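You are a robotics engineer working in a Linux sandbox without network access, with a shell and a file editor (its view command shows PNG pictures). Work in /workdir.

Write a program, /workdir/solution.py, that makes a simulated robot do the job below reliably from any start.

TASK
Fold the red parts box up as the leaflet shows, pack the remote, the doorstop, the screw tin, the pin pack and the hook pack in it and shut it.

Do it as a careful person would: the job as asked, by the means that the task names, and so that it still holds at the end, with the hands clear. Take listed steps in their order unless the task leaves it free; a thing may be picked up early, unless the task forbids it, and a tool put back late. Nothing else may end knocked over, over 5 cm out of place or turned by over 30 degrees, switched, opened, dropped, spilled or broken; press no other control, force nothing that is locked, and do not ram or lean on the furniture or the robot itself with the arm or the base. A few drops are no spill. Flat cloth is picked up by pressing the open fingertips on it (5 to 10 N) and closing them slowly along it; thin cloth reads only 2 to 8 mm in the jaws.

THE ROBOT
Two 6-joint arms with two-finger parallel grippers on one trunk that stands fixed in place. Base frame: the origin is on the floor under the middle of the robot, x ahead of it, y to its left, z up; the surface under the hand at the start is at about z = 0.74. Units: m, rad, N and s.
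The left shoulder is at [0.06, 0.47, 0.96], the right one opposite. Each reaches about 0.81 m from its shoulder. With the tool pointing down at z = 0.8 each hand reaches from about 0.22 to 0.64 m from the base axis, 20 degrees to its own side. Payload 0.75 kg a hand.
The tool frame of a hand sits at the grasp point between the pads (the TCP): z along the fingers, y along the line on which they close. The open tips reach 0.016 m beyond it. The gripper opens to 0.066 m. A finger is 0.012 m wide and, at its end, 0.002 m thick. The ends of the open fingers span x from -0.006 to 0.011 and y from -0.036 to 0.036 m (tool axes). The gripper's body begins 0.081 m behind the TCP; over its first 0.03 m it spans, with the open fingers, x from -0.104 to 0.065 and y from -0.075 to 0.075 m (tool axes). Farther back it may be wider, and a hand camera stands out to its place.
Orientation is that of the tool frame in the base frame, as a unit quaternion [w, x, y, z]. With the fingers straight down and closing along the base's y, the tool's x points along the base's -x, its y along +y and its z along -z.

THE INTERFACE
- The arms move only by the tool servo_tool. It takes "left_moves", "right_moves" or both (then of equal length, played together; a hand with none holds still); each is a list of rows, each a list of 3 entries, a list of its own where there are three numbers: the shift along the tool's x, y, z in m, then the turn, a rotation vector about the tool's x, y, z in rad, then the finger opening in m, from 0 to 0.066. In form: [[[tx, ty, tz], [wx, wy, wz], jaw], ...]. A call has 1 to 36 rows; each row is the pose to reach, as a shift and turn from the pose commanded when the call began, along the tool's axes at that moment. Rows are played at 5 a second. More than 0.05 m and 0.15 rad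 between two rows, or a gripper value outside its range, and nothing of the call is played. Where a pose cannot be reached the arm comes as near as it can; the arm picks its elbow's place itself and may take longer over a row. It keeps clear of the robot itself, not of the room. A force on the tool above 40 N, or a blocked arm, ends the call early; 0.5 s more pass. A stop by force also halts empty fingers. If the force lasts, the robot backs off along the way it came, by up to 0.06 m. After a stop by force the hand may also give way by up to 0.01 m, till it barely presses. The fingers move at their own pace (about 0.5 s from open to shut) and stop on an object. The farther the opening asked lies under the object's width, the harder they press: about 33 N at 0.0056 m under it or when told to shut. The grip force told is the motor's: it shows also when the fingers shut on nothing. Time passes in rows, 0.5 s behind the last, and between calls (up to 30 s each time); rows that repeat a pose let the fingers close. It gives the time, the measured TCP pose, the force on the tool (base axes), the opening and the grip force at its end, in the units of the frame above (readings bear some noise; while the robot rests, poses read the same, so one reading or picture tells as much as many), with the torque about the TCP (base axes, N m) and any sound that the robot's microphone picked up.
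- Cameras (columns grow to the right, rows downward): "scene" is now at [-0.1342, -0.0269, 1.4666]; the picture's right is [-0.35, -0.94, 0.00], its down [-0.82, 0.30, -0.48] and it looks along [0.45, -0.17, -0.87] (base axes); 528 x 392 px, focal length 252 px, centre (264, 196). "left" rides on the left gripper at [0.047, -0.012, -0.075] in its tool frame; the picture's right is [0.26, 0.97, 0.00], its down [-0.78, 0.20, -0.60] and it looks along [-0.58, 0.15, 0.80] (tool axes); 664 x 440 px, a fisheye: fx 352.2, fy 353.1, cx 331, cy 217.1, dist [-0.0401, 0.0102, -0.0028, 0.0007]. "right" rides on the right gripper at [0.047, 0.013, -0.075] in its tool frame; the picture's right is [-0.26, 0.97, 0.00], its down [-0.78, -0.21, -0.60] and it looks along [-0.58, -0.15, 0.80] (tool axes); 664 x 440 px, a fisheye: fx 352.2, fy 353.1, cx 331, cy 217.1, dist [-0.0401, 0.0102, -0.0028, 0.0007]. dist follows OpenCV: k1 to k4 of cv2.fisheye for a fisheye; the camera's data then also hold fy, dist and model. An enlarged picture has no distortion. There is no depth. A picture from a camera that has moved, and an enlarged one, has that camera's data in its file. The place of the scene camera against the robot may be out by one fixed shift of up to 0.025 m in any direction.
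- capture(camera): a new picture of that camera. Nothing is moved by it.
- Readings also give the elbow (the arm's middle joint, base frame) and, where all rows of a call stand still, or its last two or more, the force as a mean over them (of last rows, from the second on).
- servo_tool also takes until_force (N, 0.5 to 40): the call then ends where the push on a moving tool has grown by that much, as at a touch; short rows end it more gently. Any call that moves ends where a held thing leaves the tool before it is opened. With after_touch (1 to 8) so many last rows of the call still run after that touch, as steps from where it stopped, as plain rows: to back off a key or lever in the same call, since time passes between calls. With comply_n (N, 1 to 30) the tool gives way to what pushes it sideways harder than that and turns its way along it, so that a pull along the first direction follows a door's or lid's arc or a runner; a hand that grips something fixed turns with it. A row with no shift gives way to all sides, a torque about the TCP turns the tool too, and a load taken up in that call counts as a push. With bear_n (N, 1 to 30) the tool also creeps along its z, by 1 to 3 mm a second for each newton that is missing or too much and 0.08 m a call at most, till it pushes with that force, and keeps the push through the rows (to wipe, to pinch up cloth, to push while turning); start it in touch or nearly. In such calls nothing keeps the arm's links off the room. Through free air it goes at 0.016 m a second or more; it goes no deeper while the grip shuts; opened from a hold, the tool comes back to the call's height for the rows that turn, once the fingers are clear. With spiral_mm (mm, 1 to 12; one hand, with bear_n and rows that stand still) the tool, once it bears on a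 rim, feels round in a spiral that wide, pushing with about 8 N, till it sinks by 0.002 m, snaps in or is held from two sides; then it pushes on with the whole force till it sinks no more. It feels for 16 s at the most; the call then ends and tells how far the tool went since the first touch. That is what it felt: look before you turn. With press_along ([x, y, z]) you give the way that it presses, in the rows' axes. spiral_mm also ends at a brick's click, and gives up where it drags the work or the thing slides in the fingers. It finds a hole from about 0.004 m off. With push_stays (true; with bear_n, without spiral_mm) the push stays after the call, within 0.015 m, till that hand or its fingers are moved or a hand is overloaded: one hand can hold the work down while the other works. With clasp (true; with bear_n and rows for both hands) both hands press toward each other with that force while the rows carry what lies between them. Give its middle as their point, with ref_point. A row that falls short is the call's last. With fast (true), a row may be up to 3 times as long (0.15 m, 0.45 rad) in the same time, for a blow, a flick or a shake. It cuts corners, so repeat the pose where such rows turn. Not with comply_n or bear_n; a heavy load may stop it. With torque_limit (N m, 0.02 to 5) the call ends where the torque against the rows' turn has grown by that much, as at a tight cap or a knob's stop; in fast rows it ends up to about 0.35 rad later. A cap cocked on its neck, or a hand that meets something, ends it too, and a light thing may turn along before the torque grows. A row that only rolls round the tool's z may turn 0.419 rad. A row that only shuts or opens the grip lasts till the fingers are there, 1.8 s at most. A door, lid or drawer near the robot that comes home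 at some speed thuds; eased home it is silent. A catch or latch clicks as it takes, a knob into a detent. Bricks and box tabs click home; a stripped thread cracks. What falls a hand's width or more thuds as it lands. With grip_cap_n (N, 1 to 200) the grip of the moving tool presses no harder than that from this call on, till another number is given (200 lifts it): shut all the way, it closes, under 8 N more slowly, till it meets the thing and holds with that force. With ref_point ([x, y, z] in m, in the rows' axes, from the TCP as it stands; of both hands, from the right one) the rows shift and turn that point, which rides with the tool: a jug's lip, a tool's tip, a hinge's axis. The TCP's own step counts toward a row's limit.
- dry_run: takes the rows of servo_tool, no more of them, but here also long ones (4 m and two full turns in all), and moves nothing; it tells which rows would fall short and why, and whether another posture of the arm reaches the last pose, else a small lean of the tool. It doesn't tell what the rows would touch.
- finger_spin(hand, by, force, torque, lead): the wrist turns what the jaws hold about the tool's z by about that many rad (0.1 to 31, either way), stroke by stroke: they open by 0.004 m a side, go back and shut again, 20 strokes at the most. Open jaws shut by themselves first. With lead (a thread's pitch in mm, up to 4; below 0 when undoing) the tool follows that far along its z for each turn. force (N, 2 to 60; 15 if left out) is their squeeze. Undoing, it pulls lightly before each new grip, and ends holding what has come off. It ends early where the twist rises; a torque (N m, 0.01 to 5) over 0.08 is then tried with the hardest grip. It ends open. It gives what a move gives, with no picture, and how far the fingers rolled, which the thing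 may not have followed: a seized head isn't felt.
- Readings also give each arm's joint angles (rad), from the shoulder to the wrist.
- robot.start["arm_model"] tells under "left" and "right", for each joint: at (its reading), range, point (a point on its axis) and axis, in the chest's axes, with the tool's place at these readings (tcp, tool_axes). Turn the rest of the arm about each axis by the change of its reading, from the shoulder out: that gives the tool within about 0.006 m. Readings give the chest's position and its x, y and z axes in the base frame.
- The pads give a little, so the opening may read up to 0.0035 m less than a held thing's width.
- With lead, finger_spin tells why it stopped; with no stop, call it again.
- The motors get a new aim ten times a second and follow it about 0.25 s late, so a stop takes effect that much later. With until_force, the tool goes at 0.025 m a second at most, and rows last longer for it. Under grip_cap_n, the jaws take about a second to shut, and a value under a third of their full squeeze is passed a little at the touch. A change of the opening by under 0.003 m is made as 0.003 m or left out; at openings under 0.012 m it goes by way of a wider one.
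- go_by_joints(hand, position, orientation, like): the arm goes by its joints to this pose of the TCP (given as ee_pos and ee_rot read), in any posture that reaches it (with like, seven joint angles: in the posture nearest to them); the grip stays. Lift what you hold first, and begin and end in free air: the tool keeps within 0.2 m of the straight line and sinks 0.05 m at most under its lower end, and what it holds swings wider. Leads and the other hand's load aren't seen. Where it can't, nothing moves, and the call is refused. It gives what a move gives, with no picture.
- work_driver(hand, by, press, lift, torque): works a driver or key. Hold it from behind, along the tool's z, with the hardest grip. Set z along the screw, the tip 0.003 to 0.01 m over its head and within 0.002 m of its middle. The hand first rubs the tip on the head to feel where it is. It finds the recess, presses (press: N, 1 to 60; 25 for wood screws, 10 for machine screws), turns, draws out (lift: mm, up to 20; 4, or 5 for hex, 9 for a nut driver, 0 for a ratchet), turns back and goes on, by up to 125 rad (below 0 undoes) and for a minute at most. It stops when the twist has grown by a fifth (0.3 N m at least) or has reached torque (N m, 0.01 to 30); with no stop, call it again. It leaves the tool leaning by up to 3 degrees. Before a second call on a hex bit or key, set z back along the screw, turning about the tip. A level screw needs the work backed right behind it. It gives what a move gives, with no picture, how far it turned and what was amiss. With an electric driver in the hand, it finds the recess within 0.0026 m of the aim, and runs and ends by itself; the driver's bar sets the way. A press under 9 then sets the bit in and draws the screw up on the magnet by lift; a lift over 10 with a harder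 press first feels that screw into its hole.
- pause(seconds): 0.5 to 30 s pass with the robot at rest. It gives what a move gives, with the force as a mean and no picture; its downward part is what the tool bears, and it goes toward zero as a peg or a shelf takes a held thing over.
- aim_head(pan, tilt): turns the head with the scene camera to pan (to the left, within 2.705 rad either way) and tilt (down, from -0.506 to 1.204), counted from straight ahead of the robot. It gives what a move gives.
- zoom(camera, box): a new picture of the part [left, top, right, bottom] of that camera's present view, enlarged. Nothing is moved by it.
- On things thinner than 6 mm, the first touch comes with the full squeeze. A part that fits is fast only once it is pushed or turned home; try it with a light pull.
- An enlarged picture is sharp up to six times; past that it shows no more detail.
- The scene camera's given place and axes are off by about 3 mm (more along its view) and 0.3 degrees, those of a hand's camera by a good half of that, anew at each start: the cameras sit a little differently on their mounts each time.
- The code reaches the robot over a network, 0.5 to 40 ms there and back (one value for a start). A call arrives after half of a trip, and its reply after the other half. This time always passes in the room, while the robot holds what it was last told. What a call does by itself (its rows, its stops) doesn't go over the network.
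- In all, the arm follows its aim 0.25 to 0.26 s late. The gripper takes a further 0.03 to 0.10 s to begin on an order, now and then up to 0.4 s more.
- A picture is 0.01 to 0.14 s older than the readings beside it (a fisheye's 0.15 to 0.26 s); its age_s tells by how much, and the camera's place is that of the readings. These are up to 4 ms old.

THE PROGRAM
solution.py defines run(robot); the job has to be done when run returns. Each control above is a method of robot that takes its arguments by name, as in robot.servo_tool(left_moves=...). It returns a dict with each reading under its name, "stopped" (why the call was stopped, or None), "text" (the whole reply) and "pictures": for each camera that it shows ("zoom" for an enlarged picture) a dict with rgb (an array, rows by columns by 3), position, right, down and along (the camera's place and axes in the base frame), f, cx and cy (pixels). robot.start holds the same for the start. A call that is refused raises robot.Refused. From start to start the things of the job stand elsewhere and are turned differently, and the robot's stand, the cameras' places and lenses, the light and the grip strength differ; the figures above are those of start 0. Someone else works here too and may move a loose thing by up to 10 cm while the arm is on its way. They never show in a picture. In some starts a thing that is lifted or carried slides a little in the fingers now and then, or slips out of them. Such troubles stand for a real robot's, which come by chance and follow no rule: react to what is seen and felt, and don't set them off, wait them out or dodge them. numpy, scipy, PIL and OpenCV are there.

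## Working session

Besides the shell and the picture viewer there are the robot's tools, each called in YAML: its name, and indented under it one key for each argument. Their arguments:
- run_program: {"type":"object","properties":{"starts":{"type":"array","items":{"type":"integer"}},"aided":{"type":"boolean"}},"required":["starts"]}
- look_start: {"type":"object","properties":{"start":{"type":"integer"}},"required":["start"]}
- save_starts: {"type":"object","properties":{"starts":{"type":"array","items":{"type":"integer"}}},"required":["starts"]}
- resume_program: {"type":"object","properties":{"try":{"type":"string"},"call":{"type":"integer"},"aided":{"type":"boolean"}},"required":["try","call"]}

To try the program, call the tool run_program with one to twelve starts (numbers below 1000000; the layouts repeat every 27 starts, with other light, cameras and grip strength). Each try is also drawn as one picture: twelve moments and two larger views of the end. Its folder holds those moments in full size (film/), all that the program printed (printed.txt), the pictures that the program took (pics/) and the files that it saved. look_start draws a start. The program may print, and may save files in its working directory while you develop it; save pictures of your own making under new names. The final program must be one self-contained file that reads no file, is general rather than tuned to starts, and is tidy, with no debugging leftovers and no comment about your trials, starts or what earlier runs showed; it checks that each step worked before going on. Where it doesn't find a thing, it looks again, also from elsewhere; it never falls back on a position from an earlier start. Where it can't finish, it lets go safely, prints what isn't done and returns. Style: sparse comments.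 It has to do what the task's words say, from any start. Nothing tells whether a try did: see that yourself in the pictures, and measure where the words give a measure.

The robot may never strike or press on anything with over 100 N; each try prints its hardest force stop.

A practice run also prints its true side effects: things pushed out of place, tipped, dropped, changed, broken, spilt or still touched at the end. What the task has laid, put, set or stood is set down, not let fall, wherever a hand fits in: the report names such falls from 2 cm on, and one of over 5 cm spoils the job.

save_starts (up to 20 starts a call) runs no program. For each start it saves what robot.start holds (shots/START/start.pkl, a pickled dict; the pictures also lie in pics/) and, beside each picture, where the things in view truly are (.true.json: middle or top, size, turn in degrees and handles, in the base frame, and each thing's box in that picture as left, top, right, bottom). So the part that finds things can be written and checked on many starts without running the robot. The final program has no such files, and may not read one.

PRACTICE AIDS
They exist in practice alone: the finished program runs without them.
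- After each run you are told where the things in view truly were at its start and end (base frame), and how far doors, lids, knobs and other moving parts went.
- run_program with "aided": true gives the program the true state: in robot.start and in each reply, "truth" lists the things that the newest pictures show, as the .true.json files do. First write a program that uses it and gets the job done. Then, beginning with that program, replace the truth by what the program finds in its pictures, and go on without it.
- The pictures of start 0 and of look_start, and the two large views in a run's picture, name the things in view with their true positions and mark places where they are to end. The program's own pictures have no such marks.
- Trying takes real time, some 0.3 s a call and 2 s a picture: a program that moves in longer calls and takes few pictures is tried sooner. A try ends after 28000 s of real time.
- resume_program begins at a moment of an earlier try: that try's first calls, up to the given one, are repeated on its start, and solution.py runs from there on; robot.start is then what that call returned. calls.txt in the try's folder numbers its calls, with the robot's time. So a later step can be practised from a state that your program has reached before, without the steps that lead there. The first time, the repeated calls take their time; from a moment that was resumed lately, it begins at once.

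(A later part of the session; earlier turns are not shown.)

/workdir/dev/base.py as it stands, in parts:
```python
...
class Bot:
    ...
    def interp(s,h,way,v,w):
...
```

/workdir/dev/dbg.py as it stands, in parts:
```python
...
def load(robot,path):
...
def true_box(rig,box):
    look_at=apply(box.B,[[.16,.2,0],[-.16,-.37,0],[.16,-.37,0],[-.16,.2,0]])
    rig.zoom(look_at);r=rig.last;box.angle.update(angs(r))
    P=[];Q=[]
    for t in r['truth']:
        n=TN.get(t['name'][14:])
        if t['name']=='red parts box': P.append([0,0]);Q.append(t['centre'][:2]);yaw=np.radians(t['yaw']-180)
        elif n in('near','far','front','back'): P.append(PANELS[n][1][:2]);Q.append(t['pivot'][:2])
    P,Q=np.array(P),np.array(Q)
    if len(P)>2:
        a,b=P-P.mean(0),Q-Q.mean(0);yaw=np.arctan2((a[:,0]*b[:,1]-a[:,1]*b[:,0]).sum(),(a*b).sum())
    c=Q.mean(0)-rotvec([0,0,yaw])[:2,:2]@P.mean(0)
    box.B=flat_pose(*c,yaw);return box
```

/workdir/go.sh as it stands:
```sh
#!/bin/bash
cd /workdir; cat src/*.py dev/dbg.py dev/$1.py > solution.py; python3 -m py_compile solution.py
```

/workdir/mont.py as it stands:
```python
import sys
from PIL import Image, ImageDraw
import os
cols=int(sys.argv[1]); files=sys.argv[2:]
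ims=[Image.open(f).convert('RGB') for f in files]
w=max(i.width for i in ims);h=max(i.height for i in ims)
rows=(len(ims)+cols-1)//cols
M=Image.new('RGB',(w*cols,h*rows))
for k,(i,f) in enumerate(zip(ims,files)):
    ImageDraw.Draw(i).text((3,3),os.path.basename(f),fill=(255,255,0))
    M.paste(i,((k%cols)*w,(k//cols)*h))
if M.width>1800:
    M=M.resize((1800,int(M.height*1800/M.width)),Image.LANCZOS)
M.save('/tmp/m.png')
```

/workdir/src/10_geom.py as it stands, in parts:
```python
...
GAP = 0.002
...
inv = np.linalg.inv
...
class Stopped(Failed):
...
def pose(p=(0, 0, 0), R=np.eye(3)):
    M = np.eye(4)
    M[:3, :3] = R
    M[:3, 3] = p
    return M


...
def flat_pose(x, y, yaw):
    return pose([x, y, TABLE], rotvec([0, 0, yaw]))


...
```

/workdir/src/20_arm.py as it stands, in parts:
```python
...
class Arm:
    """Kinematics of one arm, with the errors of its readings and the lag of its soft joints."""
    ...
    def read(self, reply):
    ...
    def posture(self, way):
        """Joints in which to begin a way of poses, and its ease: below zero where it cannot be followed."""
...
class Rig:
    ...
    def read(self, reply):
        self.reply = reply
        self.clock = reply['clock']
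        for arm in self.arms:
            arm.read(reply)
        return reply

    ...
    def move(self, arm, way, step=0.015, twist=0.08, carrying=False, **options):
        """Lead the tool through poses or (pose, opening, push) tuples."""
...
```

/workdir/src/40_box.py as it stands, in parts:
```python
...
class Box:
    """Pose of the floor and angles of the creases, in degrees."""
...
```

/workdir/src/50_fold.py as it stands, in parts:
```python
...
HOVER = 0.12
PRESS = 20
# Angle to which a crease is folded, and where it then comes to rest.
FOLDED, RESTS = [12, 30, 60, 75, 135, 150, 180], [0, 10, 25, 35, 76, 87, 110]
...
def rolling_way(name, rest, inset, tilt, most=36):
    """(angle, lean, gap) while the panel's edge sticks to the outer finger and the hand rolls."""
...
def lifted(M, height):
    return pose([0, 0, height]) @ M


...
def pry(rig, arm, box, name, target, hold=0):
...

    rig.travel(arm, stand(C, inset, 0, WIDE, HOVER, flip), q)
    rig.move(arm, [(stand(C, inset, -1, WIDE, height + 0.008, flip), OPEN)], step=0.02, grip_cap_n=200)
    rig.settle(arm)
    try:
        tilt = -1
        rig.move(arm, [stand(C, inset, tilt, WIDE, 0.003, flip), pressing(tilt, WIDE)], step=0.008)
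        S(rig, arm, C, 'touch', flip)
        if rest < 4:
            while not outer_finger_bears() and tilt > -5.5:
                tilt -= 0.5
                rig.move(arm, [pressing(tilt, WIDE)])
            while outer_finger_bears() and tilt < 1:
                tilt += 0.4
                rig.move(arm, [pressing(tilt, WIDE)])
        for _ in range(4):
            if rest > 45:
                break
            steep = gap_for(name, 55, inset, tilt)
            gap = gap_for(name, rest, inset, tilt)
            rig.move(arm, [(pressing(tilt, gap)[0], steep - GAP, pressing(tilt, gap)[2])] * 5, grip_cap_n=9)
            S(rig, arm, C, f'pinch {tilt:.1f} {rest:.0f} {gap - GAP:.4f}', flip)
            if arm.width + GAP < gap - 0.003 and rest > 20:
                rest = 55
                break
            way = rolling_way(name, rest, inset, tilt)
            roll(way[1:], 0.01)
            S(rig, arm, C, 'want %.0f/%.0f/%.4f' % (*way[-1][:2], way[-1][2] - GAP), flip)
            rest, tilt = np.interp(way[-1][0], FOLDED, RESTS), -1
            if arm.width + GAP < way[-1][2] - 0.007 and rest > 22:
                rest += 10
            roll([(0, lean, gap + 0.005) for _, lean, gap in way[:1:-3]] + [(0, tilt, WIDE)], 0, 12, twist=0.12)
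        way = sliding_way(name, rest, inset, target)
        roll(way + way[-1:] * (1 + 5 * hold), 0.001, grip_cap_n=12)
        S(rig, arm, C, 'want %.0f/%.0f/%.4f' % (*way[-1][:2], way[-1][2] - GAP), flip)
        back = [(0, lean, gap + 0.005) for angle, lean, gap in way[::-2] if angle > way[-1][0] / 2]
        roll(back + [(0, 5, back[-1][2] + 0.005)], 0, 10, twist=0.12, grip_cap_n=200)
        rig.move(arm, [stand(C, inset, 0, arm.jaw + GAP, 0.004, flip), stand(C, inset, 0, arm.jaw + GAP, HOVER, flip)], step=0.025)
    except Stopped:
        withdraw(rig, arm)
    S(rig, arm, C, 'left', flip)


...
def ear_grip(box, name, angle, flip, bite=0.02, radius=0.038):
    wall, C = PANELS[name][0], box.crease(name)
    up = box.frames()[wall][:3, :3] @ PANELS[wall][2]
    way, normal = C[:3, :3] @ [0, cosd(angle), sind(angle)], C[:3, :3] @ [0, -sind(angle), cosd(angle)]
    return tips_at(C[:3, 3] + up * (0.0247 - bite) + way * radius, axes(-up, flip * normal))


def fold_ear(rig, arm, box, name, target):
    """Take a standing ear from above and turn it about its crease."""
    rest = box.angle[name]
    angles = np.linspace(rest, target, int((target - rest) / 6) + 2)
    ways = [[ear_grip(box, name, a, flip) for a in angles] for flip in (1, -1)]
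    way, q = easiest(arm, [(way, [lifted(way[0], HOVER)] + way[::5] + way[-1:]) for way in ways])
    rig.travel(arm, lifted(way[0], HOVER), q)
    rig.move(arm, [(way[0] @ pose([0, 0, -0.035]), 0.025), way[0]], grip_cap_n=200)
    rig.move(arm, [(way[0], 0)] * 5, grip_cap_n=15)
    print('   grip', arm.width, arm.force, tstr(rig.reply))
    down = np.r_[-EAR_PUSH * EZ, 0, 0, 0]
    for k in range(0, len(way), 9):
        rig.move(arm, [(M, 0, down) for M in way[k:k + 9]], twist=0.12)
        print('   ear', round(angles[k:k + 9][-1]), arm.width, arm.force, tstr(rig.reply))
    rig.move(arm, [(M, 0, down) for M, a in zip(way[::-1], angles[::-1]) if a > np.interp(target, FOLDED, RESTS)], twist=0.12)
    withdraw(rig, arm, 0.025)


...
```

```bash
cd /workdir && d=$(ls -td runs/* | head -1); sed -n 25,40p $d/printed.txt | cut -c1-150; sed -n 26,60p $d/trace.txt | cut -c1-170
```

```text
want 45/36/0.0552      anchor [ 0.3 -7.   1.5] rot [-0.6 -0.1 -0.4] Fz 8.4 w 0.0442 0.0 | [0.399, -0.229, 0.741] 2/0 far=2 near=79
pinch -1.0 18 0.0559   anchor [-0.3 -9.1  1.8] rot [0.  0.  0.4] Fz 17.9 w 0.054 7.8 | [0.398, -0.23, 0.742] 2/0 far=2 near=79
want 61/36/0.0506      anchor [ 0.3 -8.4  1.4] rot [-0.9  0.  -0.5] Fz 12.3 w 0.0398 0.0 | [0.398, -0.23, 0.741] 2/0 far=5 near=79
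pinch -1.0 36 0.0471   anchor [ -0.4 -10.    1.6] rot [ 0.5  0.3 -0.1] Fz 15.7 w 0.0538 7.4 | [0.397, -0.23, 0.741] 2/0 far=5 near=79
want 81/36/0.0389      anchor [ 0.9 -9.9  1.2] rot [-1.   0.2 -0.8] Fz 14.5 w 0.0277 0.1 | [0.393, -0.231, 0.742] 2/0 far=4 near=79 nfe=-1
STOP 114 servo_tool stopped in row 17 (right hand): the force on the tool passed its limit at 48 N (the readings are from after the stop); the command
left                   anchor [ -7.3 -58.8 104.6] rot [0.6 0.4 0. ] Fz -7.3 w 0.0658 0.0 | [0.382, -0.235, 0.742] 2/0 far=17 near=79 nfe=-1
touch                  anchor [ 0.1 -8.6  1.5] rot [ 0.3 -0.   0.1] Fz 26.0 w 0.0661 0.7 | [0.382, -0.235, 0.741] 2/0 far=17 near=79
pinch -1.0 17 0.0579   anchor [-0.  -8.8  1.7] rot [ 0.2 -0.1  0.1] Fz 14.5 w 0.0529 7.7 | [0.382, -0.235, 0.741] 2/0 far=17 near=79
want 62/36/0.0517      anchor [  2.  -10.1   1.5] rot [-0.5 -0.1 -0.8] Fz 7.1 w 0.0476 7.8 | [0.377, -0.236, 0.741] 2/0 far=53 near=79
pinch -1.0 27 0.0540   anchor [ -1.2 -11.1   1.5] rot [-0.4 -0.1 -0. ] Fz 14.7 w 0.0465 6.2 | [0.376, -0.237, 0.741] 2/0 far=22 near=79
want 115/40/0.0152     anchor [  0.1 -14.8   1.7] rot [ 1.1  0.6 -0.1] Fz 31.1 w 0.0437 13.1 | [0.372, -0.238, 0.741] 2/0 far=66 near=79 nfe=-1
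left                   anchor [ -0.2 -10.4 121.2] rot [-0.  -0.2  0.3] Fz -5.6 w 0.0459 0.1 | [0.377, -0.238, 0.742] 3/0 far=35 near=79
touch                  anchor [  0.6 -17.8   1.2] rot [-0.   0.  -0.1] Fz 27.9 w 0.0661 0.4 | [0.377, -0.238, 0.741] 3/0 far=35 near=79
pinch -1.0 35 0.0563   anchor [  0.5 -17.8   1.3] rot [-0.2  0.  -0.1] Fz 18.4 w 0.0521 5.5 | [0.377, -0.238, 0.741] 3/0 far=37 near=79
want 115/40/0.0207     anchor [  0.7 -16.9   1.2] rot [-0.4  0.2 -0.2] Fz 20.2 w 0.0185 0.0 | [0.377, -0.238, 0.741] 3/0 far=114 near=79 nfe=-1
60 t=80 servo r n=14 p=[ 342. -164.  761.] z=[-0.62  0.06 -0.78] w=0.0218 2.1 F=[-8.1, -6.1, 19.2] | [0.407, -0.174, 0.741] -6/0 near=139 nfe=-8 nbe=-8
61 t=84 servo r n=13 p=[ 314. -161.  761.] z=[-0.06  0.02 -1.  ] w=0.0638 0.0 F=[7.3, 6.3, -4.3] | [0.418, -0.172, 0.741] -6/0 near=80 nbe=-1 nfe=-1
62 t=86 servo r n=7 p=[ 313. -156.  886.] z=[ 0.04  0.04 -1.  ] w=0.0638 0.1 F=[0.8, 0.7, -6.7] | [0.418, -0.172, 0.742] -6/0 near=80 nfe=-1 nbe=-1
64 t=87 go_by r n=0 p=[ 310. -153.  904.] z=[ 0.19  0.   -0.98] w=0.0638 0.0 F=[6.9, 9.9, -1.4] | [0.418, -0.172, 0.742] -6/0 near=80 nfe=-1 nbe=-1
65 t=89 servo r n=9 p=[ 309. -155.  783.] z=[ 0.19 -0.   -0.98] w=0.0297 0.2 F=[-0.4, -1.4, 4.0] | [0.418, -0.172, 0.742] -6/0 near=80 nfe=-1 nbe=-1
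66 t=91 servo r n=5 p=[ 310. -155.  782.] z=[ 0.19 -0.   -0.98] w=0.0022 15.6 F=[-2.4, -2.3, 2.7] | [0.421, -0.172, 0.742] -6/0 near=79 nfe=-1 nbe=-1
67 t=94 servo r n=11 p=[ 295. -225.  783.] z=[ 0.19  0.02 -0.98] w=0.0022 15.0 F=[0.0, 2.3, 2.7] | [0.407, -0.227, 0.742] 1/0 near=79 nfe=-1 nbe=-1
68 t=95 servo r n=3 p=[ 295. -226.  782.] z=[ 0.18  0.01 -0.98] w=0.0302 0.1 F=[-3.1, -3.3, 2.0] | [0.407, -0.227, 0.742] 1/0 near=79 nfe=-1 nbe=-1
69 t=97 servo r n=5 p=[ 287. -223.  876.] z=[ 0.19  0.02 -0.98] w=0.0302 0.1 F=[0.3, -0.9, -6.9] | [0.407, -0.227, 0.742] 1/0 near=79 nfe=-1 nbe=-1
71 t=99 go_by r n=0 p=[ 538. -218.  880.] z=[ 0.02  0.01 -1.  ] w=0.0302 0.0 F=[-13.6, -7.8, -0.5] | [0.407, -0.227, 0.742] 1/0 near=79
72 t=101 servo r n=6 p=[ 538. -216.  767.] z=[ 0.    0.02 -1.  ] w=0.0661 0.1 F=[2.7, 2.0, 4.0] | [0.407, -0.227, 0.742] 1/0 near=79
73 t=102 servo r n=1 p=[ 537. -219.  762.] z=[ 0.    0.01 -1.  ] w=0.0661 0.1 F=[-4.2, -2.0, 3.3] | [0.407, -0.227, 0.742] 1/0 near=79
74 t=102 servo r n=1 p=[ 538. -219.  764.] z=[ 0.    0.01 -1.  ] w=0.0661 0.1 F=[-11.6, -6.1, 1.1] | [0.407, -0.227, 0.742] 1/0 near=79
75 t=103 servo r n=1 p=[ 539. -217.  766.] z=[ 0.    0.02 -1.  ] w=0.0661 0.1 F=[-10.8, -6.0, 1.1] | [0.407, -0.227, 0.742] 1/0 near=79
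76 t=104 servo r n=4 p=[ 540. -216.  758.] z=[ 0.01  0.02 -1.  ] w=0.0661 0.1 F=[-6.2, -3.5, 24.2] | [0.407, -0.227, 0.741] 1/0 near=79
77 t=105 servo r n=1 p=[ 540. -216.  758.] z=[-0.    0.02 -1.  ] w=0.0658 0.0 F=[-7.9, -4.6, 21.2] | [0.407, -0.227, 0.741] 1/0 near=79
78 t=106 servo r n=1 p=[ 540. -216.  758.] z=[-0.01  0.01 -1.  ] w=0.0658 0.0 F=[-7.2, -3.9, 20.7] | [0.407, -0.227, 0.741] 1/0 near=79
79 t=107 servo r n=1 p=[ 540. -217.  757.] z=[-0.01  0.01 -1.  ] w=0.0658 0.0 F=[-5.9, -3.3, 21.7] | [0.407, -0.227, 0.741] 1/0 near=79
80 t=107 servo r n=1 p=[ 541. -217.  757.] z=[-0.03  0.01 -1.  ] w=0.0655 0.1 F=[-12.0, -5.6, 21.4] | [0.407, -0.227, 0.741] 1/0 near=79
81 t=108 servo r n=1 p=[ 541. -217.  757.] z=[-0.02  0.02 -1.  ] w=0.0655 0.0 F=[12.6, 5.3, 13.1] | [0.407, -0.227, 0.741] 1/0 near=79
82 t=110 servo r n=5 p=[ 535. -216.  757.] z=[-0.02  0.01 -1.  ] w=0.0532 7.2 F=[-0.5, 0.3, 15.4] | [0.407, -0.227, 0.741] 1/0 near=79
83 t=113 servo r n=13 p=[ 510. -218.  769.] z=[ 0.57  0.04 -0.82] w=0.0434 0.0 F=[6.5, 4.8, 7.6] | [0.405, -0.227, 0.741] 1/0 near=79
84 t=116 servo r n=10 p=[ 536. -217.  758.] z=[-0.    0.01 -1.  ] w=0.0661 0.2 F=[-11.8, -6.4, 16.2] | [0.402, -0.228, 0.741] 2/0 near=79
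85 t=117 servo r n=6 p=[ 531. -218.  758.] z=[-0.    0.01 -1.  ] w=0.0532 7.6 F=[-1.0, -0.7, 17.1] | [0.403, -0.228, 0.742] 2/0 near=79
86 t=120 servo r n=13 p=[ 506. -218.  768.] z=[ 0.57  0.03 -0.82] w=0.0398 0.0 F=[5.2, 5.1, 9.8] | [0.404, -0.228, 0.741] 1/0 near=79
87 t=123 servo r n=10 p=[ 536. -216.  758.] z=[-0.    0.01 -1.  ] w=0.0661 0.0 F=[-11.4, -6.0, 15.8] | [0.403, -0.228, 0.741] 2/0 near=79
88 t=125 servo r n=6 p=[ 530. -217.  758.] z=[ 0.01  0.02 -1.  ] w=0.0538 7.1 F=[12.2, 4.6, 13.7] | [0.403, -0.228, 0.741] 2/0 near=79
89 t=129 servo r n=13 p=[ 501. -218.  764.] z=[ 0.57  0.03 -0.82] w=0.0283 0.1 F=[2.1, 2.8, 9.2] | [0.403, -0.228, 0.741] 1/0 far=1 near=79 nfe=-1
90 t=131 servo r n=10 p=[ 534. -216.  758.] z=[-0.01  0.01 -1.  ] w=0.0661 0.6 F=[-13.6, -7.2, 16.9] | [0.4, -0.229, 0.741] 2/0 far=1 near=79
91 t=135 servo r n=17 p=[ 491. -219.  758.] z=[ 0.62  0.03 -0.78] w=0.0137 0.2 F=[-1.4, -3.1, 22.4] | [0.399, -0.229, 0.742] 2/0 near=79 nfe=-1
92 t=138 servo r n=13 p=[ 524. -215.  761.] z=[ 0.1   0.02 -0.99] w=0.0448 1.1 F=[-13.1, -6.7, 14.9] | [0.4, -0.229, 0.742] 2/0 near=79
93 t=140 servo r n=7 p=[ 527. -216.  878.] z=[ 0.02  0.02 -1.  ] w=0.0442 0.0 F=[1.5, 0.5, -5.7] | [0.4, -0.229, 0.742] 2/0 near=79
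95 t=141 go_by r n=0 p=[ 531. -218.  882.] z=[ 0.02  0.02 -1.  ] w=0.0442 0.2 F=[-11.7, -5.9, -2.0] | [0.4, -0.229, 0.742] 2/0 near=79
96 t=143 servo r n=6 p=[ 531. -220.  765.] z=[ 0.    0.02 -1.  ] w=0.0655 0.0 F=[-0.4, 1.7, 3.1] | [0.4, -0.229, 0.742] 2/0 near=79
97 t=144 servo r n=1 p=[ 533. -220.  765.] z=[ 0.    0.01 -1.  ] w=0.0655 0.0 F=[-12.1, -7.6, 2.7] | [0.4, -0.229, 0.742] 2/0 near=79
```

```bash
cd /workdir && python3 - <<'E'
s=open('dev/dbg.py').read()
s=s.replace("    box.B=flat_pose(*c,yaw);return box","""    T=flat_pose(*c,yaw)
    if not hasattr(rig,'true_off'): rig.true_off=box.B@inv(T)
    box.B=rig.true_off@T;return box""")
open('dev/dbg.py','w').write(s)
s=open('src/50_fold.py').read()
s=s.replace("""            way = rolling_way(name, rest, inset, tilt)
""","""            if rest < 4:
                more = np.clip(arm.width + GAP - gap, 0.001 - inset, 0.006)
                C, inset = C @ pose([0, more, 0]), inset + more
            way = rolling_way(name, rest, inset, tilt)
""")
s=s.replace("""            rest, tilt = np.interp(way[-1][0], FOLDED, RESTS), -1
            if arm.width + GAP < way[-1][2] - 0.007 and rest > 22:
                rest += 10
""","""            if arm.squeeze < 2 and rest < 20:
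                raise Stopped('the edge slipped')
            rest, tilt = np.interp(way[-1][0], FOLDED, RESTS) + 10 * (arm.squeeze < 2), -1
""")
s=s.replace("PRESS = 20","PRESS = 21").replace("back[-1][2] + 0.005)], 0, 10,","back[-1][2] + 0.005)], 0, 15,").replace("0, 12, twist=0.12","0, 15, twist=0.12")
s=s.replace("""    rig.move(arm, [(M, 0, down) for M, a in zip""","""    rig.move(arm, [(way[-1], 0, down)] * 20)
    rig.move(arm, [(M, 0, down) for M, a in zip""")
open('src/50_fold.py','w').write(s)
E
./go.sh e10; cat > /tmp/k.py <<'E'
import glob,pickle
for f in sorted(glob.glob('/workdir/src/*.py')): exec(open(f).read())
np.set_printoptions(precision=2,suppress=True,linewidth=200)
st=pickle.load(open(f'/workdir/shots/4/start.pkl','rb'));a=Arm('right',st)
for x,y in((.405,-.23),(.39,-.24),(.39,-.26),(.40,-.28)):
  box=Box(flat_pose(x,y,0));box.angle.update(near=80,far=80);o=[]
  for name in('near front ear','far front ear','near back ear','far back ear'):
    for flip in(1,-1):
        way=[ear_grip(box,name,t,flip) for t in range(0,151,30)];q,e=a.posture([lifted(way[0],HOVER)]+way);o.append(round(float(e),2))
  print(x,y,o)
E
python3 /tmp/k.py
```

```text
0.405 -0.23 [-0.12, 0.69, -0.13, -0.12, 0.55, -0.12, 0.48, -0.1]
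0.39 -0.24 [-0.13, 0.73, -0.11, -0.14, 0.49, -0.11, 0.53, -0.15]
0.39 -0.26 [-0.12, 0.77, -0.13, 0.18, 0.46, -0.13, 0.54, -0.14]
0.4 -0.28 [-0.11, 0.8, -0.14, 0.2, 0.46, -0.12, 0.52, -0.13]
```

```bash
cd /workdir && ls && ls src dev runs | head -100 && cat go.sh last.sh && wc -l src/*.py dev/*.py
```

```text
__pycache__
dev
go.sh
last.sh
mont.py
pics
rect.py
runs
shots
solution.py
src
start0
dev:
base.py
cal.pkl
dbg.py
e1.py
e10.py
e11.py
e2.py
e3.py
e4.py
e5.py
e6.py
e7.py
e8.py
e9.py
fit1.py
kin.py
poses.pkl

runs:
002_start4
003_start9
004_start9
005_start18
005_start4
005_start9
006_start4
007_start4
008_start4
009_start4
010_start4
011_start4
012_start4
013_start4
014_start4
015_start4
016_start4
017_start4
018_start4
019_start4
020_start4
021_start4
022_start4
023_start4
024_start4
025_start4
026_start4
027_start4
028_start4

src:
10_geom.py
20_arm.py
30_blank.py
40_box.py
50_fold.py
#!/bin/bash
cd /workdir; cat src/*.py dev/dbg.py dev/$1.py > solution.py; python3 -m py_compile solution.py
#!/bin/bash
# last.sh cols n : print log of last run and montage of its last n pictures
cd /workdir; d=$(ls -td runs/* | head -1); echo $d; [ -n "$3" ] && tail -n $3 $d/printed.txt
python3 mont.py $1 $(ls $d/pics/*.png | sort -V | tail -n $2)
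  158 src/10_geom.py
  275 src/20_arm.py
  116 src/30_blank.py
   52 src/40_box.py
  204 src/50_fold.py
   85 dev/base.py
  102 dev/dbg.py
   25 dev/e1.py
   13 dev/e10.py
   14 dev/e11.py
   32 dev/e2.py
   33 dev/e3.py
   16 dev/e4.py
   20 dev/e5.py
   13 dev/e6.py
    7 dev/e7.py
   20 dev/e8.py
   18 dev/e9.py
   48 dev/fit1.py
   27 dev/kin.py
 1278 total
```

```bash
cd /workdir && cat src/10_geom.py src/20_arm.py
```

```text
import re

import cv2
import numpy as np
from scipy import ndimage
from scipy.spatial.transform import Rotation

TABLE = 0.74
OPEN = 0.066
TIP = 0.016
GAP = 0.002
PAD_SLOPE = np.tan(np.radians(5.5))
EX, EY, EZ = np.eye(3)
inv = np.linalg.inv
norm = np.linalg.norm


class Failed(Exception):
    pass


class Stopped(Failed):
    pass


def skew(a):
    return np.array([[0, -a[2], a[1]], [a[2], 0, -a[0]], [-a[1], a[0], 0]])


def rotvec(v):
    a = norm(v)
    if a < 1e-12:
        return np.eye(3)
    k = skew(np.asarray(v) / a)
    return np.eye(3) + np.sin(a) * k + (1 - np.cos(a)) * k @ k


def logrot(R):
    return Rotation.from_matrix(R).as_rotvec()


def turn(axis, degrees):
    return rotvec(np.asarray(axis, float) * np.radians(degrees))


def pose(p=(0, 0, 0), R=np.eye(3)):
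    M = np.eye(4)
    M[:3, :3] = R
    M[:3, 3] = p
    return M


def about(point, axis, degrees):
    R = turn(axis, degrees)
    return pose(point - R @ point, R)


def apply(M, X):
    return np.asarray(X) @ M[:3, :3].T + M[:3, 3]


def unit(v):
    return np.asarray(v, float) / norm(v)


def axes(z, y):
    z = unit(z)
    y = unit(y - z * np.dot(y, z))
    return np.c_[np.cross(y, z), y, z]


def flat_pose(x, y, yaw):
    return pose([x, y, TABLE], rotvec([0, 0, yaw]))


def yaw_of(M):
    return np.arctan2(M[1, 0], M[0, 0])


def cosd(a):
    return np.cos(np.radians(a))


def sind(a):
    return np.sin(np.radians(a))


def wrap(a, period=2 * np.pi):
    return (a + period / 2) % period - period / 2


def fit(off, x, soft, steps=4):
    """Gauss-Newton on off(x) = (residuals, prior terms); residuals beyond soft count less."""
    x = np.array(x, float)
    for _ in range(steps):
        r, prior = off(x)
        both = np.r_[r, prior]
        J = np.array([np.concatenate(off(x + d)) - both for d in np.eye(len(x)) * 1e-5]).T / 1e-5
        weight = np.r_[1 / (1 + (r / soft) ** 2), np.ones(len(prior))]
        information = J.T @ (J * weight[:, None])
        x -= np.linalg.solve(information + 1e-6 * np.eye(len(x)), J.T @ (weight * both))
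    return x, off(x)[0], information


DOWN = axes(-EZ, EY)


class View:
    """A picture with its camera."""

    def __init__(self, pic):
        self.rgb = pic['rgb']
        U, _, V = np.linalg.svd(np.c_[pic['right'], pic['down'], pic['along']])
        self.M = pose(pic['position'], U @ V)
        self.f = np.array([pic['f'], pic.get('fy', pic['f'])])
        self.c = np.array([pic['cx'], pic['cy']])
        self.k = pic['dist'] if pic.get('model') == 'fisheye' else None
        f = self.rgb.astype(np.float32)
        self.lum = f.mean(2)
        self.red = cv2.GaussianBlur(f[..., 0] - (f[..., 1] + f[..., 2]) / 2, (0, 0), 0.7)

    def bend(self, t):
        k, t2 = self.k, t * t
        return t * (1 + t2 * (k[0] + t2 * (k[1] + t2 * (k[2] + t2 * k[3]))))

    def project(self, X, M=None):
        M = self.M if M is None else M
        d = (X - M[:3, 3]) @ M[:3, :3]
        if self.k is None:
            s = 1 / np.maximum(d[..., 2], 1e-3)
        else:
            r = np.maximum(np.hypot(d[..., 0], d[..., 1]), 1e-9)
            s = self.bend(np.minimum(np.arctan2(r, d[..., 2]), 1.6)) / r
        return d[..., :2] * s[..., None] * self.f + self.c

    def rays(self, uv):
        m = (np.asarray(uv, float) - self.c) / self.f
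        r = np.maximum(norm(m, axis=-1, keepdims=True), 1e-9)
        t = np.arctan(r) if self.k is None else r
        for _ in range(0 if self.k is None else 6):
            t = t + r - self.bend(t)
        return np.concatenate([m / r * np.sin(t), np.cos(t)], -1) @ self.M[:3, :3].T

    def on_plane(self, uv, z):
        d = self.rays(uv)
        return self.M[:3, 3] + d * (z - self.M[2, 3]) / d[..., 2:]

    def holds(self, uv, margin=0):
        h, w = self.lum.shape
        return (uv[..., 0] > margin) & (uv[..., 0] < w - margin) & (uv[..., 1] > margin) & (uv[..., 1] < h - margin)

    def warp(self, X):
        uv = self.project(X).astype(np.float32)
        return cv2.remap(self.rgb, uv[..., 0] - 0.5, uv[..., 1] - 0.5, cv2.INTER_LINEAR), self.holds(uv, 1)


def sample(image, uv):
    return ndimage.map_coordinates(image, [uv[..., 1] - 0.5, uv[..., 0] - 0.5], order=1, mode='nearest')


JOINTS = [0, 1, 3, 4, 5, 6]
STRAIGHT = 0.3
STIFFNESS = np.array([50, 265, 227, 60, 70, 20])
NO_PUSH = np.zeros(6)
# Joint offsets, tool shift and turn, base shift and turn, sag under gravity.
ERROR_SPREAD = np.array([.02, .015, .015, .04, .04, .03] + [.003] * 3 + [.015] * 3 + [.01] * 3 + [.006] * 3
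                        + [.03, .03, .12, .12])


def finger_outline():
    """Points on the outline of the open fingers, with the way along it and the way out."""
    rows = []
    for side in (-1, 1):
        for back in np.arange(0.002, 0.023, 0.002):
            y = side * (0.0325 + back * PAD_SLOPE)
            rows.append([[-0.0005 - 0.35 * back, y, TIP - back], [0.35, -side * PAD_SLOPE, 1], -EX])
            rows.append([[0.009 + 0.32 * back, y, TIP - back], [-0.32, -side * PAD_SLOPE, 1], EX])
        rows += [[[x, side * 0.0326, 0.015], EX, EZ] for x in np.arange(0, 0.007, 0.001)]
    return np.array(rows).transpose(1, 0, 2)


def across_edge(view, M, X, along, out):
    """Pixels of edge points and their outward normals in the picture."""
    uv = view.project(X, M)
    d = view.project(X + 1e-3 * along, M) - uv
    n = np.c_[d[:, 1], -d[:, 0]] / (norm(d, axis=1)[:, None] + 1e-9)
    return uv, n * np.sign(((view.project(X + 1e-3 * out, M) - uv) * n).sum(1))[:, None]


def mount_error(view):
    """How far a hand's camera sits from its given place, from the open fingers in its picture."""
    X, along, out = finger_outline()
    lum, shift = cv2.GaussianBlur(view.lum, (0, 0), 0.7), np.zeros(3)
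    for reach in (16, 10, 6, 4, 3):
        uv, n = across_edge(view, pose(shift) @ view.mount, X, along, out)
        s = np.arange(-reach - 1, reach + 1.1, 0.25)
        line = sample(lum, uv[:, None] + s[None, :, None] * n[:, None])
        rise = line[:, 8:] - line[:, :-8]
        contrast = rise / (line[:, :-8] + 30)
        rise[abs(np.arange(rise.shape[1]) - contrast.argmax(1)[:, None]) > 6] = 0
        found, good = uv + s[rise.argmax(1) + 4, None] * n, contrast.max(1) > 0.25
        shift, left, _ = fit(lambda x: (((view.project(X, pose(x) @ view.mount) - found) * n).sum(1)[good], x / 0.001),
                             shift, reach / 5, 2)
    return shift if (abs(left) < 0.8).sum() > 0.7 * len(X) else None


class Arm:
    """Kinematics of one arm, with the errors of its readings and the lag of its soft joints."""

    def __init__(self, name, start):
        m = start['arm_model'][name]
        chest = np.array(start['chest position'])
        self.name = name
        self.at = np.array(m['at'])[JOINTS]
        self.points = np.array(m['point'])[JOINTS] + chest
        self.axes = np.array([unit(m['axis'][j]) for j in JOINTS])
        self.limits = np.array(m['range'])[JOINTS]
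        self.cross = [(skew(a), skew(a) @ skew(a)) for a in self.axes]
        U, _, V = np.linalg.svd(np.array(m['tool_axes']).T)
        self.home = pose(np.array(m['tcp']) + chest, U @ V)
        self.error = np.zeros(len(ERROR_SPREAD))
        self.lag = np.array([[0, .0022], [.045, .012], [.026, .008], [.03, .003], [.035, .003], [0, .003]])
        self.lag_notes = []
        self.mount_errors = []
        self.slide = np.zeros(6)
        self.trim = np.zeros(6)
        self.read(start)
        self.jaw = min(max(self.width, 0), OPEN)
        self.restart()

    def read(self, reply):
        self.q = np.array(reply[self.name + '_joint angles'])[JOINTS]
        w, x, y, z = reply[self.name + '_ee_rot']
        self.reading = pose(reply[self.name + '_ee_pos'], Rotation.from_quat([x, y, z, w]).as_matrix())
        M, J, _, _ = self.chain(self.q)
        off = np.r_[self.reading[:3, 3] - M[:3, 3], 0.1 * logrot(self.reading[:3, :3] @ M[:3, :3].T)]
        J[3:] *= 0.1
        self.q = self.q + np.linalg.solve(J.T @ J + 0.03 * np.eye(6), J.T @ off)
        self.width = reply[self.name + '_grip_width']
        self.squeeze = reply[self.name + '_finger_force']
        self.force = np.array(reply[self.name + '_ft_force'])
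        self.torque = np.array(reply[self.name + '_wrist_torque'])

    def restart(self):
        self.command = self.reading.copy()
        self.q_goal = self.q.copy()
        self.goal = self.where()
        self.push = NO_PUSH

    def chain(self, q):
        R, p = np.eye(3), np.zeros(3)
        A, P = np.empty((6, 3)), np.empty((6, 3))
        for j, d in enumerate(q - self.at):
            A[j], P[j] = R @ self.axes[j], R @ self.points[j] + p
            R = R @ (np.eye(3) + np.sin(d) * self.cross[j][0] + (1 - np.cos(d)) * self.cross[j][1])
            p = P[j] - R @ self.points[j]
        M = pose(p, R) @ self.home
        return M, np.r_[np.cross(A, M[:3, 3] - P).T, A.T], A, P

    def levers(self, q):
        M, _, A, P = self.chain(q)
        d = M[:3, 3] - 0.12 * M[:3, 2] - P
        d[1] = 0.7 * d[1] + 0.6 * (P[2] - P[1])
        return (A[:, 1] * d[:, 0] - A[:, 0] * d[:, 1]) * [0, 1, 1, 1, 1, 0]

    def true_pose(self, q, error=None, levers=None):
        e = self.error if error is None else error
        levers = self.levers(q) if levers is None else levers
        M = self.chain(q + e[:6] + np.r_[0, e[18:], 0] * levers)[0] @ pose(e[6:9], rotvec(e[9:12]))
        R = rotvec(e[15:18])
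        return pose(e[12:15] + self.points[1] - R @ self.points[1], R) @ M

    def where(self):
        return self.true_pose(self.q)

    def camera(self, view):
        return pose(np.median(self.mount_errors or [np.zeros(3)], axis=0)) @ view.mount

    def solve(self, M, q):
        """Joint readings at which the tool truly is at M, and by how much that falls short."""
        for _ in range(40):
            F = self.true_pose(q)
            off = np.r_[M[:3, 3] - F[:3, 3], 0.3 * logrot(M[:3, :3] @ F[:3, :3].T)]
            miss = norm(off)
            if miss < 5e-5:
                break
            J = self.chain(q + self.error[:6])[1]
            J[3:] *= 0.3
            step = np.linalg.solve(J.T @ J + (1e-6 + 0.02 * miss ** 2) * np.eye(6), J.T @ off)
            q = np.clip(q + step * min(1, 0.4 / abs(step).max()), self.limits[:, 0], self.limits[:, 1])
        return q, miss

    def posture(self, way):
        """Joints in which to begin a way of poses, and its ease: below zero where it cannot be followed."""
        d = way[0][:3, 3] - self.points[0]
        q = np.array([np.arctan2(d[1], d[0]), 0.6, 1.5, 0, 1, 0])
        R = self.chain(q)[0][:3, :3].T @ way[0][:3, :3]
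        q[5] = np.arctan2(R[1, 0] - R[0, 1], R[0, 0] + R[1, 1])
        first, ease = None, 1
        for M in way[:1] + [M for A, B in zip(way, way[1:]) for M in between(A, B, 0.04, 0.2)]:
            q, miss = self.solve(M, q)
            first = q if first is None else first
            room = np.minimum(q - self.limits[:, 0], self.limits[:, 1] - q).min()
            ease = min(ease, room, q[2] - STRAIGHT) if miss < 0.001 else min(ease, -0.1 - miss)
            if ease < -0.1:
                break
        return first, ease

    def aim(self, q, slide, push=NO_PUSH):
        """The command that brings the joints to q while the tool pushes with a force and a torque."""
        bent = self.chain(q)[1].T @ push / STIFFNESS
        return self.chain(q - self.lag[:, 0] * self.levers(q) + self.lag[:, 1] * slide + self.trim + bent)[0]

    def note_lag(self):
        """Refit gravity sag and friction from where a free move came to rest."""
        X = np.c_[self.levers(self.q_goal), -self.slide]
        self.lag_notes.append((X, self.q - self.q_goal - self.trim + (X * self.lag).sum(1), self.lag.copy()))
        X, y, lags = map(np.array, zip(*self.lag_notes))
        weight = 0.004 / np.array([0.015, 0.003])
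        for j in range(6):
            A = np.r_[X[:, j], np.diag(weight)]
            self.lag[j] = np.linalg.lstsq(A, np.r_[y[:, j], weight * lags[0, j]], rcond=None)[0]


def between(A, B, step, twist, least=1):
    d = logrot(A[:3, :3].T @ B[:3, :3])
    n = max(1, int(np.ceil(max(norm(B[:3, 3] - A[:3, 3]) / step, norm(d) / twist, least) - 1e-6)))
    return [pose(A[:3, 3] + (B[:3, 3] - A[:3, 3]) * k / n, A[:3, :3] @ rotvec(d * k / n)) for k in range(1, n + 1)]


class Rig:
    """The robot, moved in true poses."""

    def __init__(self, robot):
        self.robot = robot
        self.left, self.right = self.arms = [Arm(name, robot.start) for name in ('left', 'right')]
        self.clock = robot.start['clock']
        self.scene_shift = np.eye(4)
        self.sounds = []

    def read(self, reply):
        self.reply = reply
        self.clock = reply['clock']
        for arm in self.arms:
            arm.read(reply)
        return reply

    def travel(self, arm, M, q):
        """Free move by the joints to M, in the posture nearest to q."""
        q, miss = arm.solve(M, q)
        if miss > 0.002:
            raise Failed('a pose is out of reach')
        arm.slide, arm.trim = np.clip((q - arm.q) / 0.02, -1, 1), np.zeros(6)
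        aim = arm.aim(q, arm.slide)
        x, y, z, w = Rotation.from_matrix(aim[:3, :3]).as_quat()
        self.read(self.robot.go_by_joints(hand=arm.name, position=aim[:3, 3].tolist(), orientation=[w, x, y, z],
                                          like=np.insert(q, 2, 0).tolist()))
        arm.command, arm.goal, arm.q_goal = aim, M, q

    def plan(self, arm, way, step, twist):
        rows, A, jaw, q, slide, push = [], arm.goal, arm.jaw, arm.q_goal, arm.slide, arm.push
        for item in way:
            B, to_jaw, to_push = (*item, NO_PUSH)[:3] if isinstance(item, tuple) else (item, jaw, NO_PUSH)
            line = between(A, B, step, twist, norm(to_push[:3] - push[:3]) / 7)
            for k, M in enumerate(line):
                q_next, miss = arm.solve(M, q)
                if miss > 0.004:
                    raise Failed('a pose is out of reach')
                slide = np.clip(slide * 0.985 + (q_next - q) / 0.003, -1, 1)
                q, t = q_next, (k + 1) / len(line)
                now = push + (to_push - push) * t
                rows.append((arm.aim(q, slide, now), np.clip(jaw + (to_jaw - jaw) * t, 0, OPEN), M, q, slide, now))
            A, jaw, push = B, to_jaw, to_push
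        return rows

    def move(self, arm, way, step=0.015, twist=0.08, carrying=False, **options):
        """Lead the tool through poses or (pose, opening, push) tuples."""
        rows = self.plan(arm, way, step, twist)
        while rows:
            part, back = rows[:36], inv(arm.command)
            moves = [[(back @ r[0])[:3, 3].tolist(), logrot((back @ r[0])[:3, :3]).tolist(), float(r[1])] for r in part]
            why = self.read(self.robot.servo_tool(**{arm.name + '_moves': moves}, **options))['stopped']
            arm.command, arm.jaw, arm.goal, arm.q_goal, arm.slide, arm.push = part[-1]
            rows = rows[36:]
            if why and (carrying or 'left the tool' not in why):
                arm.restart()
                raise Stopped(why)
            if why:
                done = int(re.search(r'row (\d+)', why).group(1))
                arm.command, row = arm.reading.copy(), part[done - 1]
                rows = [(M, *row[1:]) for M in between(arm.command, row[0], 0.015, 0.08)] + part[done:] + rows

    def settle(self, arm, within=0.001, tries=3):
        """In free air: trim the aim until the tool rests at its goal."""
        for _ in range(tries):
            if norm(apply(arm.where(), EZ * TIP) - apply(arm.goal, EZ * TIP)) < within:
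                return
            off = arm.q_goal - arm.q
            arm.trim = np.clip(arm.trim + 0.8 * off, -0.02, 0.02)
            arm.slide = np.clip(arm.slide + off / 0.003, -1, 1)
            self.move(arm, [arm.goal])

    def hand_view(self, arm):
        view = View(self.robot.capture(camera=arm.name)['pictures'][arm.name])
        view.arm, view.q = arm, arm.q.copy()
        view.mount = inv(arm.chain(arm.q)[0]) @ view.M
        if arm.width > OPEN - 0.0005 and len(arm.mount_errors) < 9:
            arm.mount_errors += [e for e in [mount_error(view)] if e is not None]
        view.M = arm.where() @ arm.camera(view)
        return view

    def aim_head(self, X):
        d = X - self.robot.start['pictures']['scene']['position']
        self.read(self.robot.aim_head(pan=float(np.arctan2(d[1], d[0])), tilt=float(np.arctan2(-d[2], norm(d[:2])))))
        return self.scene_view()

    def scene_view(self):
        self.wide = View(self.robot.capture(camera='scene')['pictures']['scene'])
        self.wide.M = self.scene_shift @ self.wide.M
        self.wide.given = inv(self.scene_shift) @ self.wide.M
        return self.wide

    def zoom(self, X, margin=4):
        """Enlarged scene picture that holds the points X."""
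        uv = self.wide.project(np.asarray(X), self.scene_shift @ self.wide.given)
        h, w = self.wide.lum.shape
        half = min(max(np.max(np.ptp(uv, axis=0) / [w, h]) / 2 + margin / w, 1 / 12), 0.5) * np.array([w, h])
        middle = np.clip((uv.min(0) + uv.max(0)) / 2, half, [w, h] - half)
        self.last = self.robot.zoom(camera='scene', box=[int(round(v)) for v in (*(middle - half), *(middle + half))])
        view = View(self.last['pictures']['zoom'])
        view.arm, view.given = None, view.M
        view.M = self.scene_shift @ view.M
        return view
```

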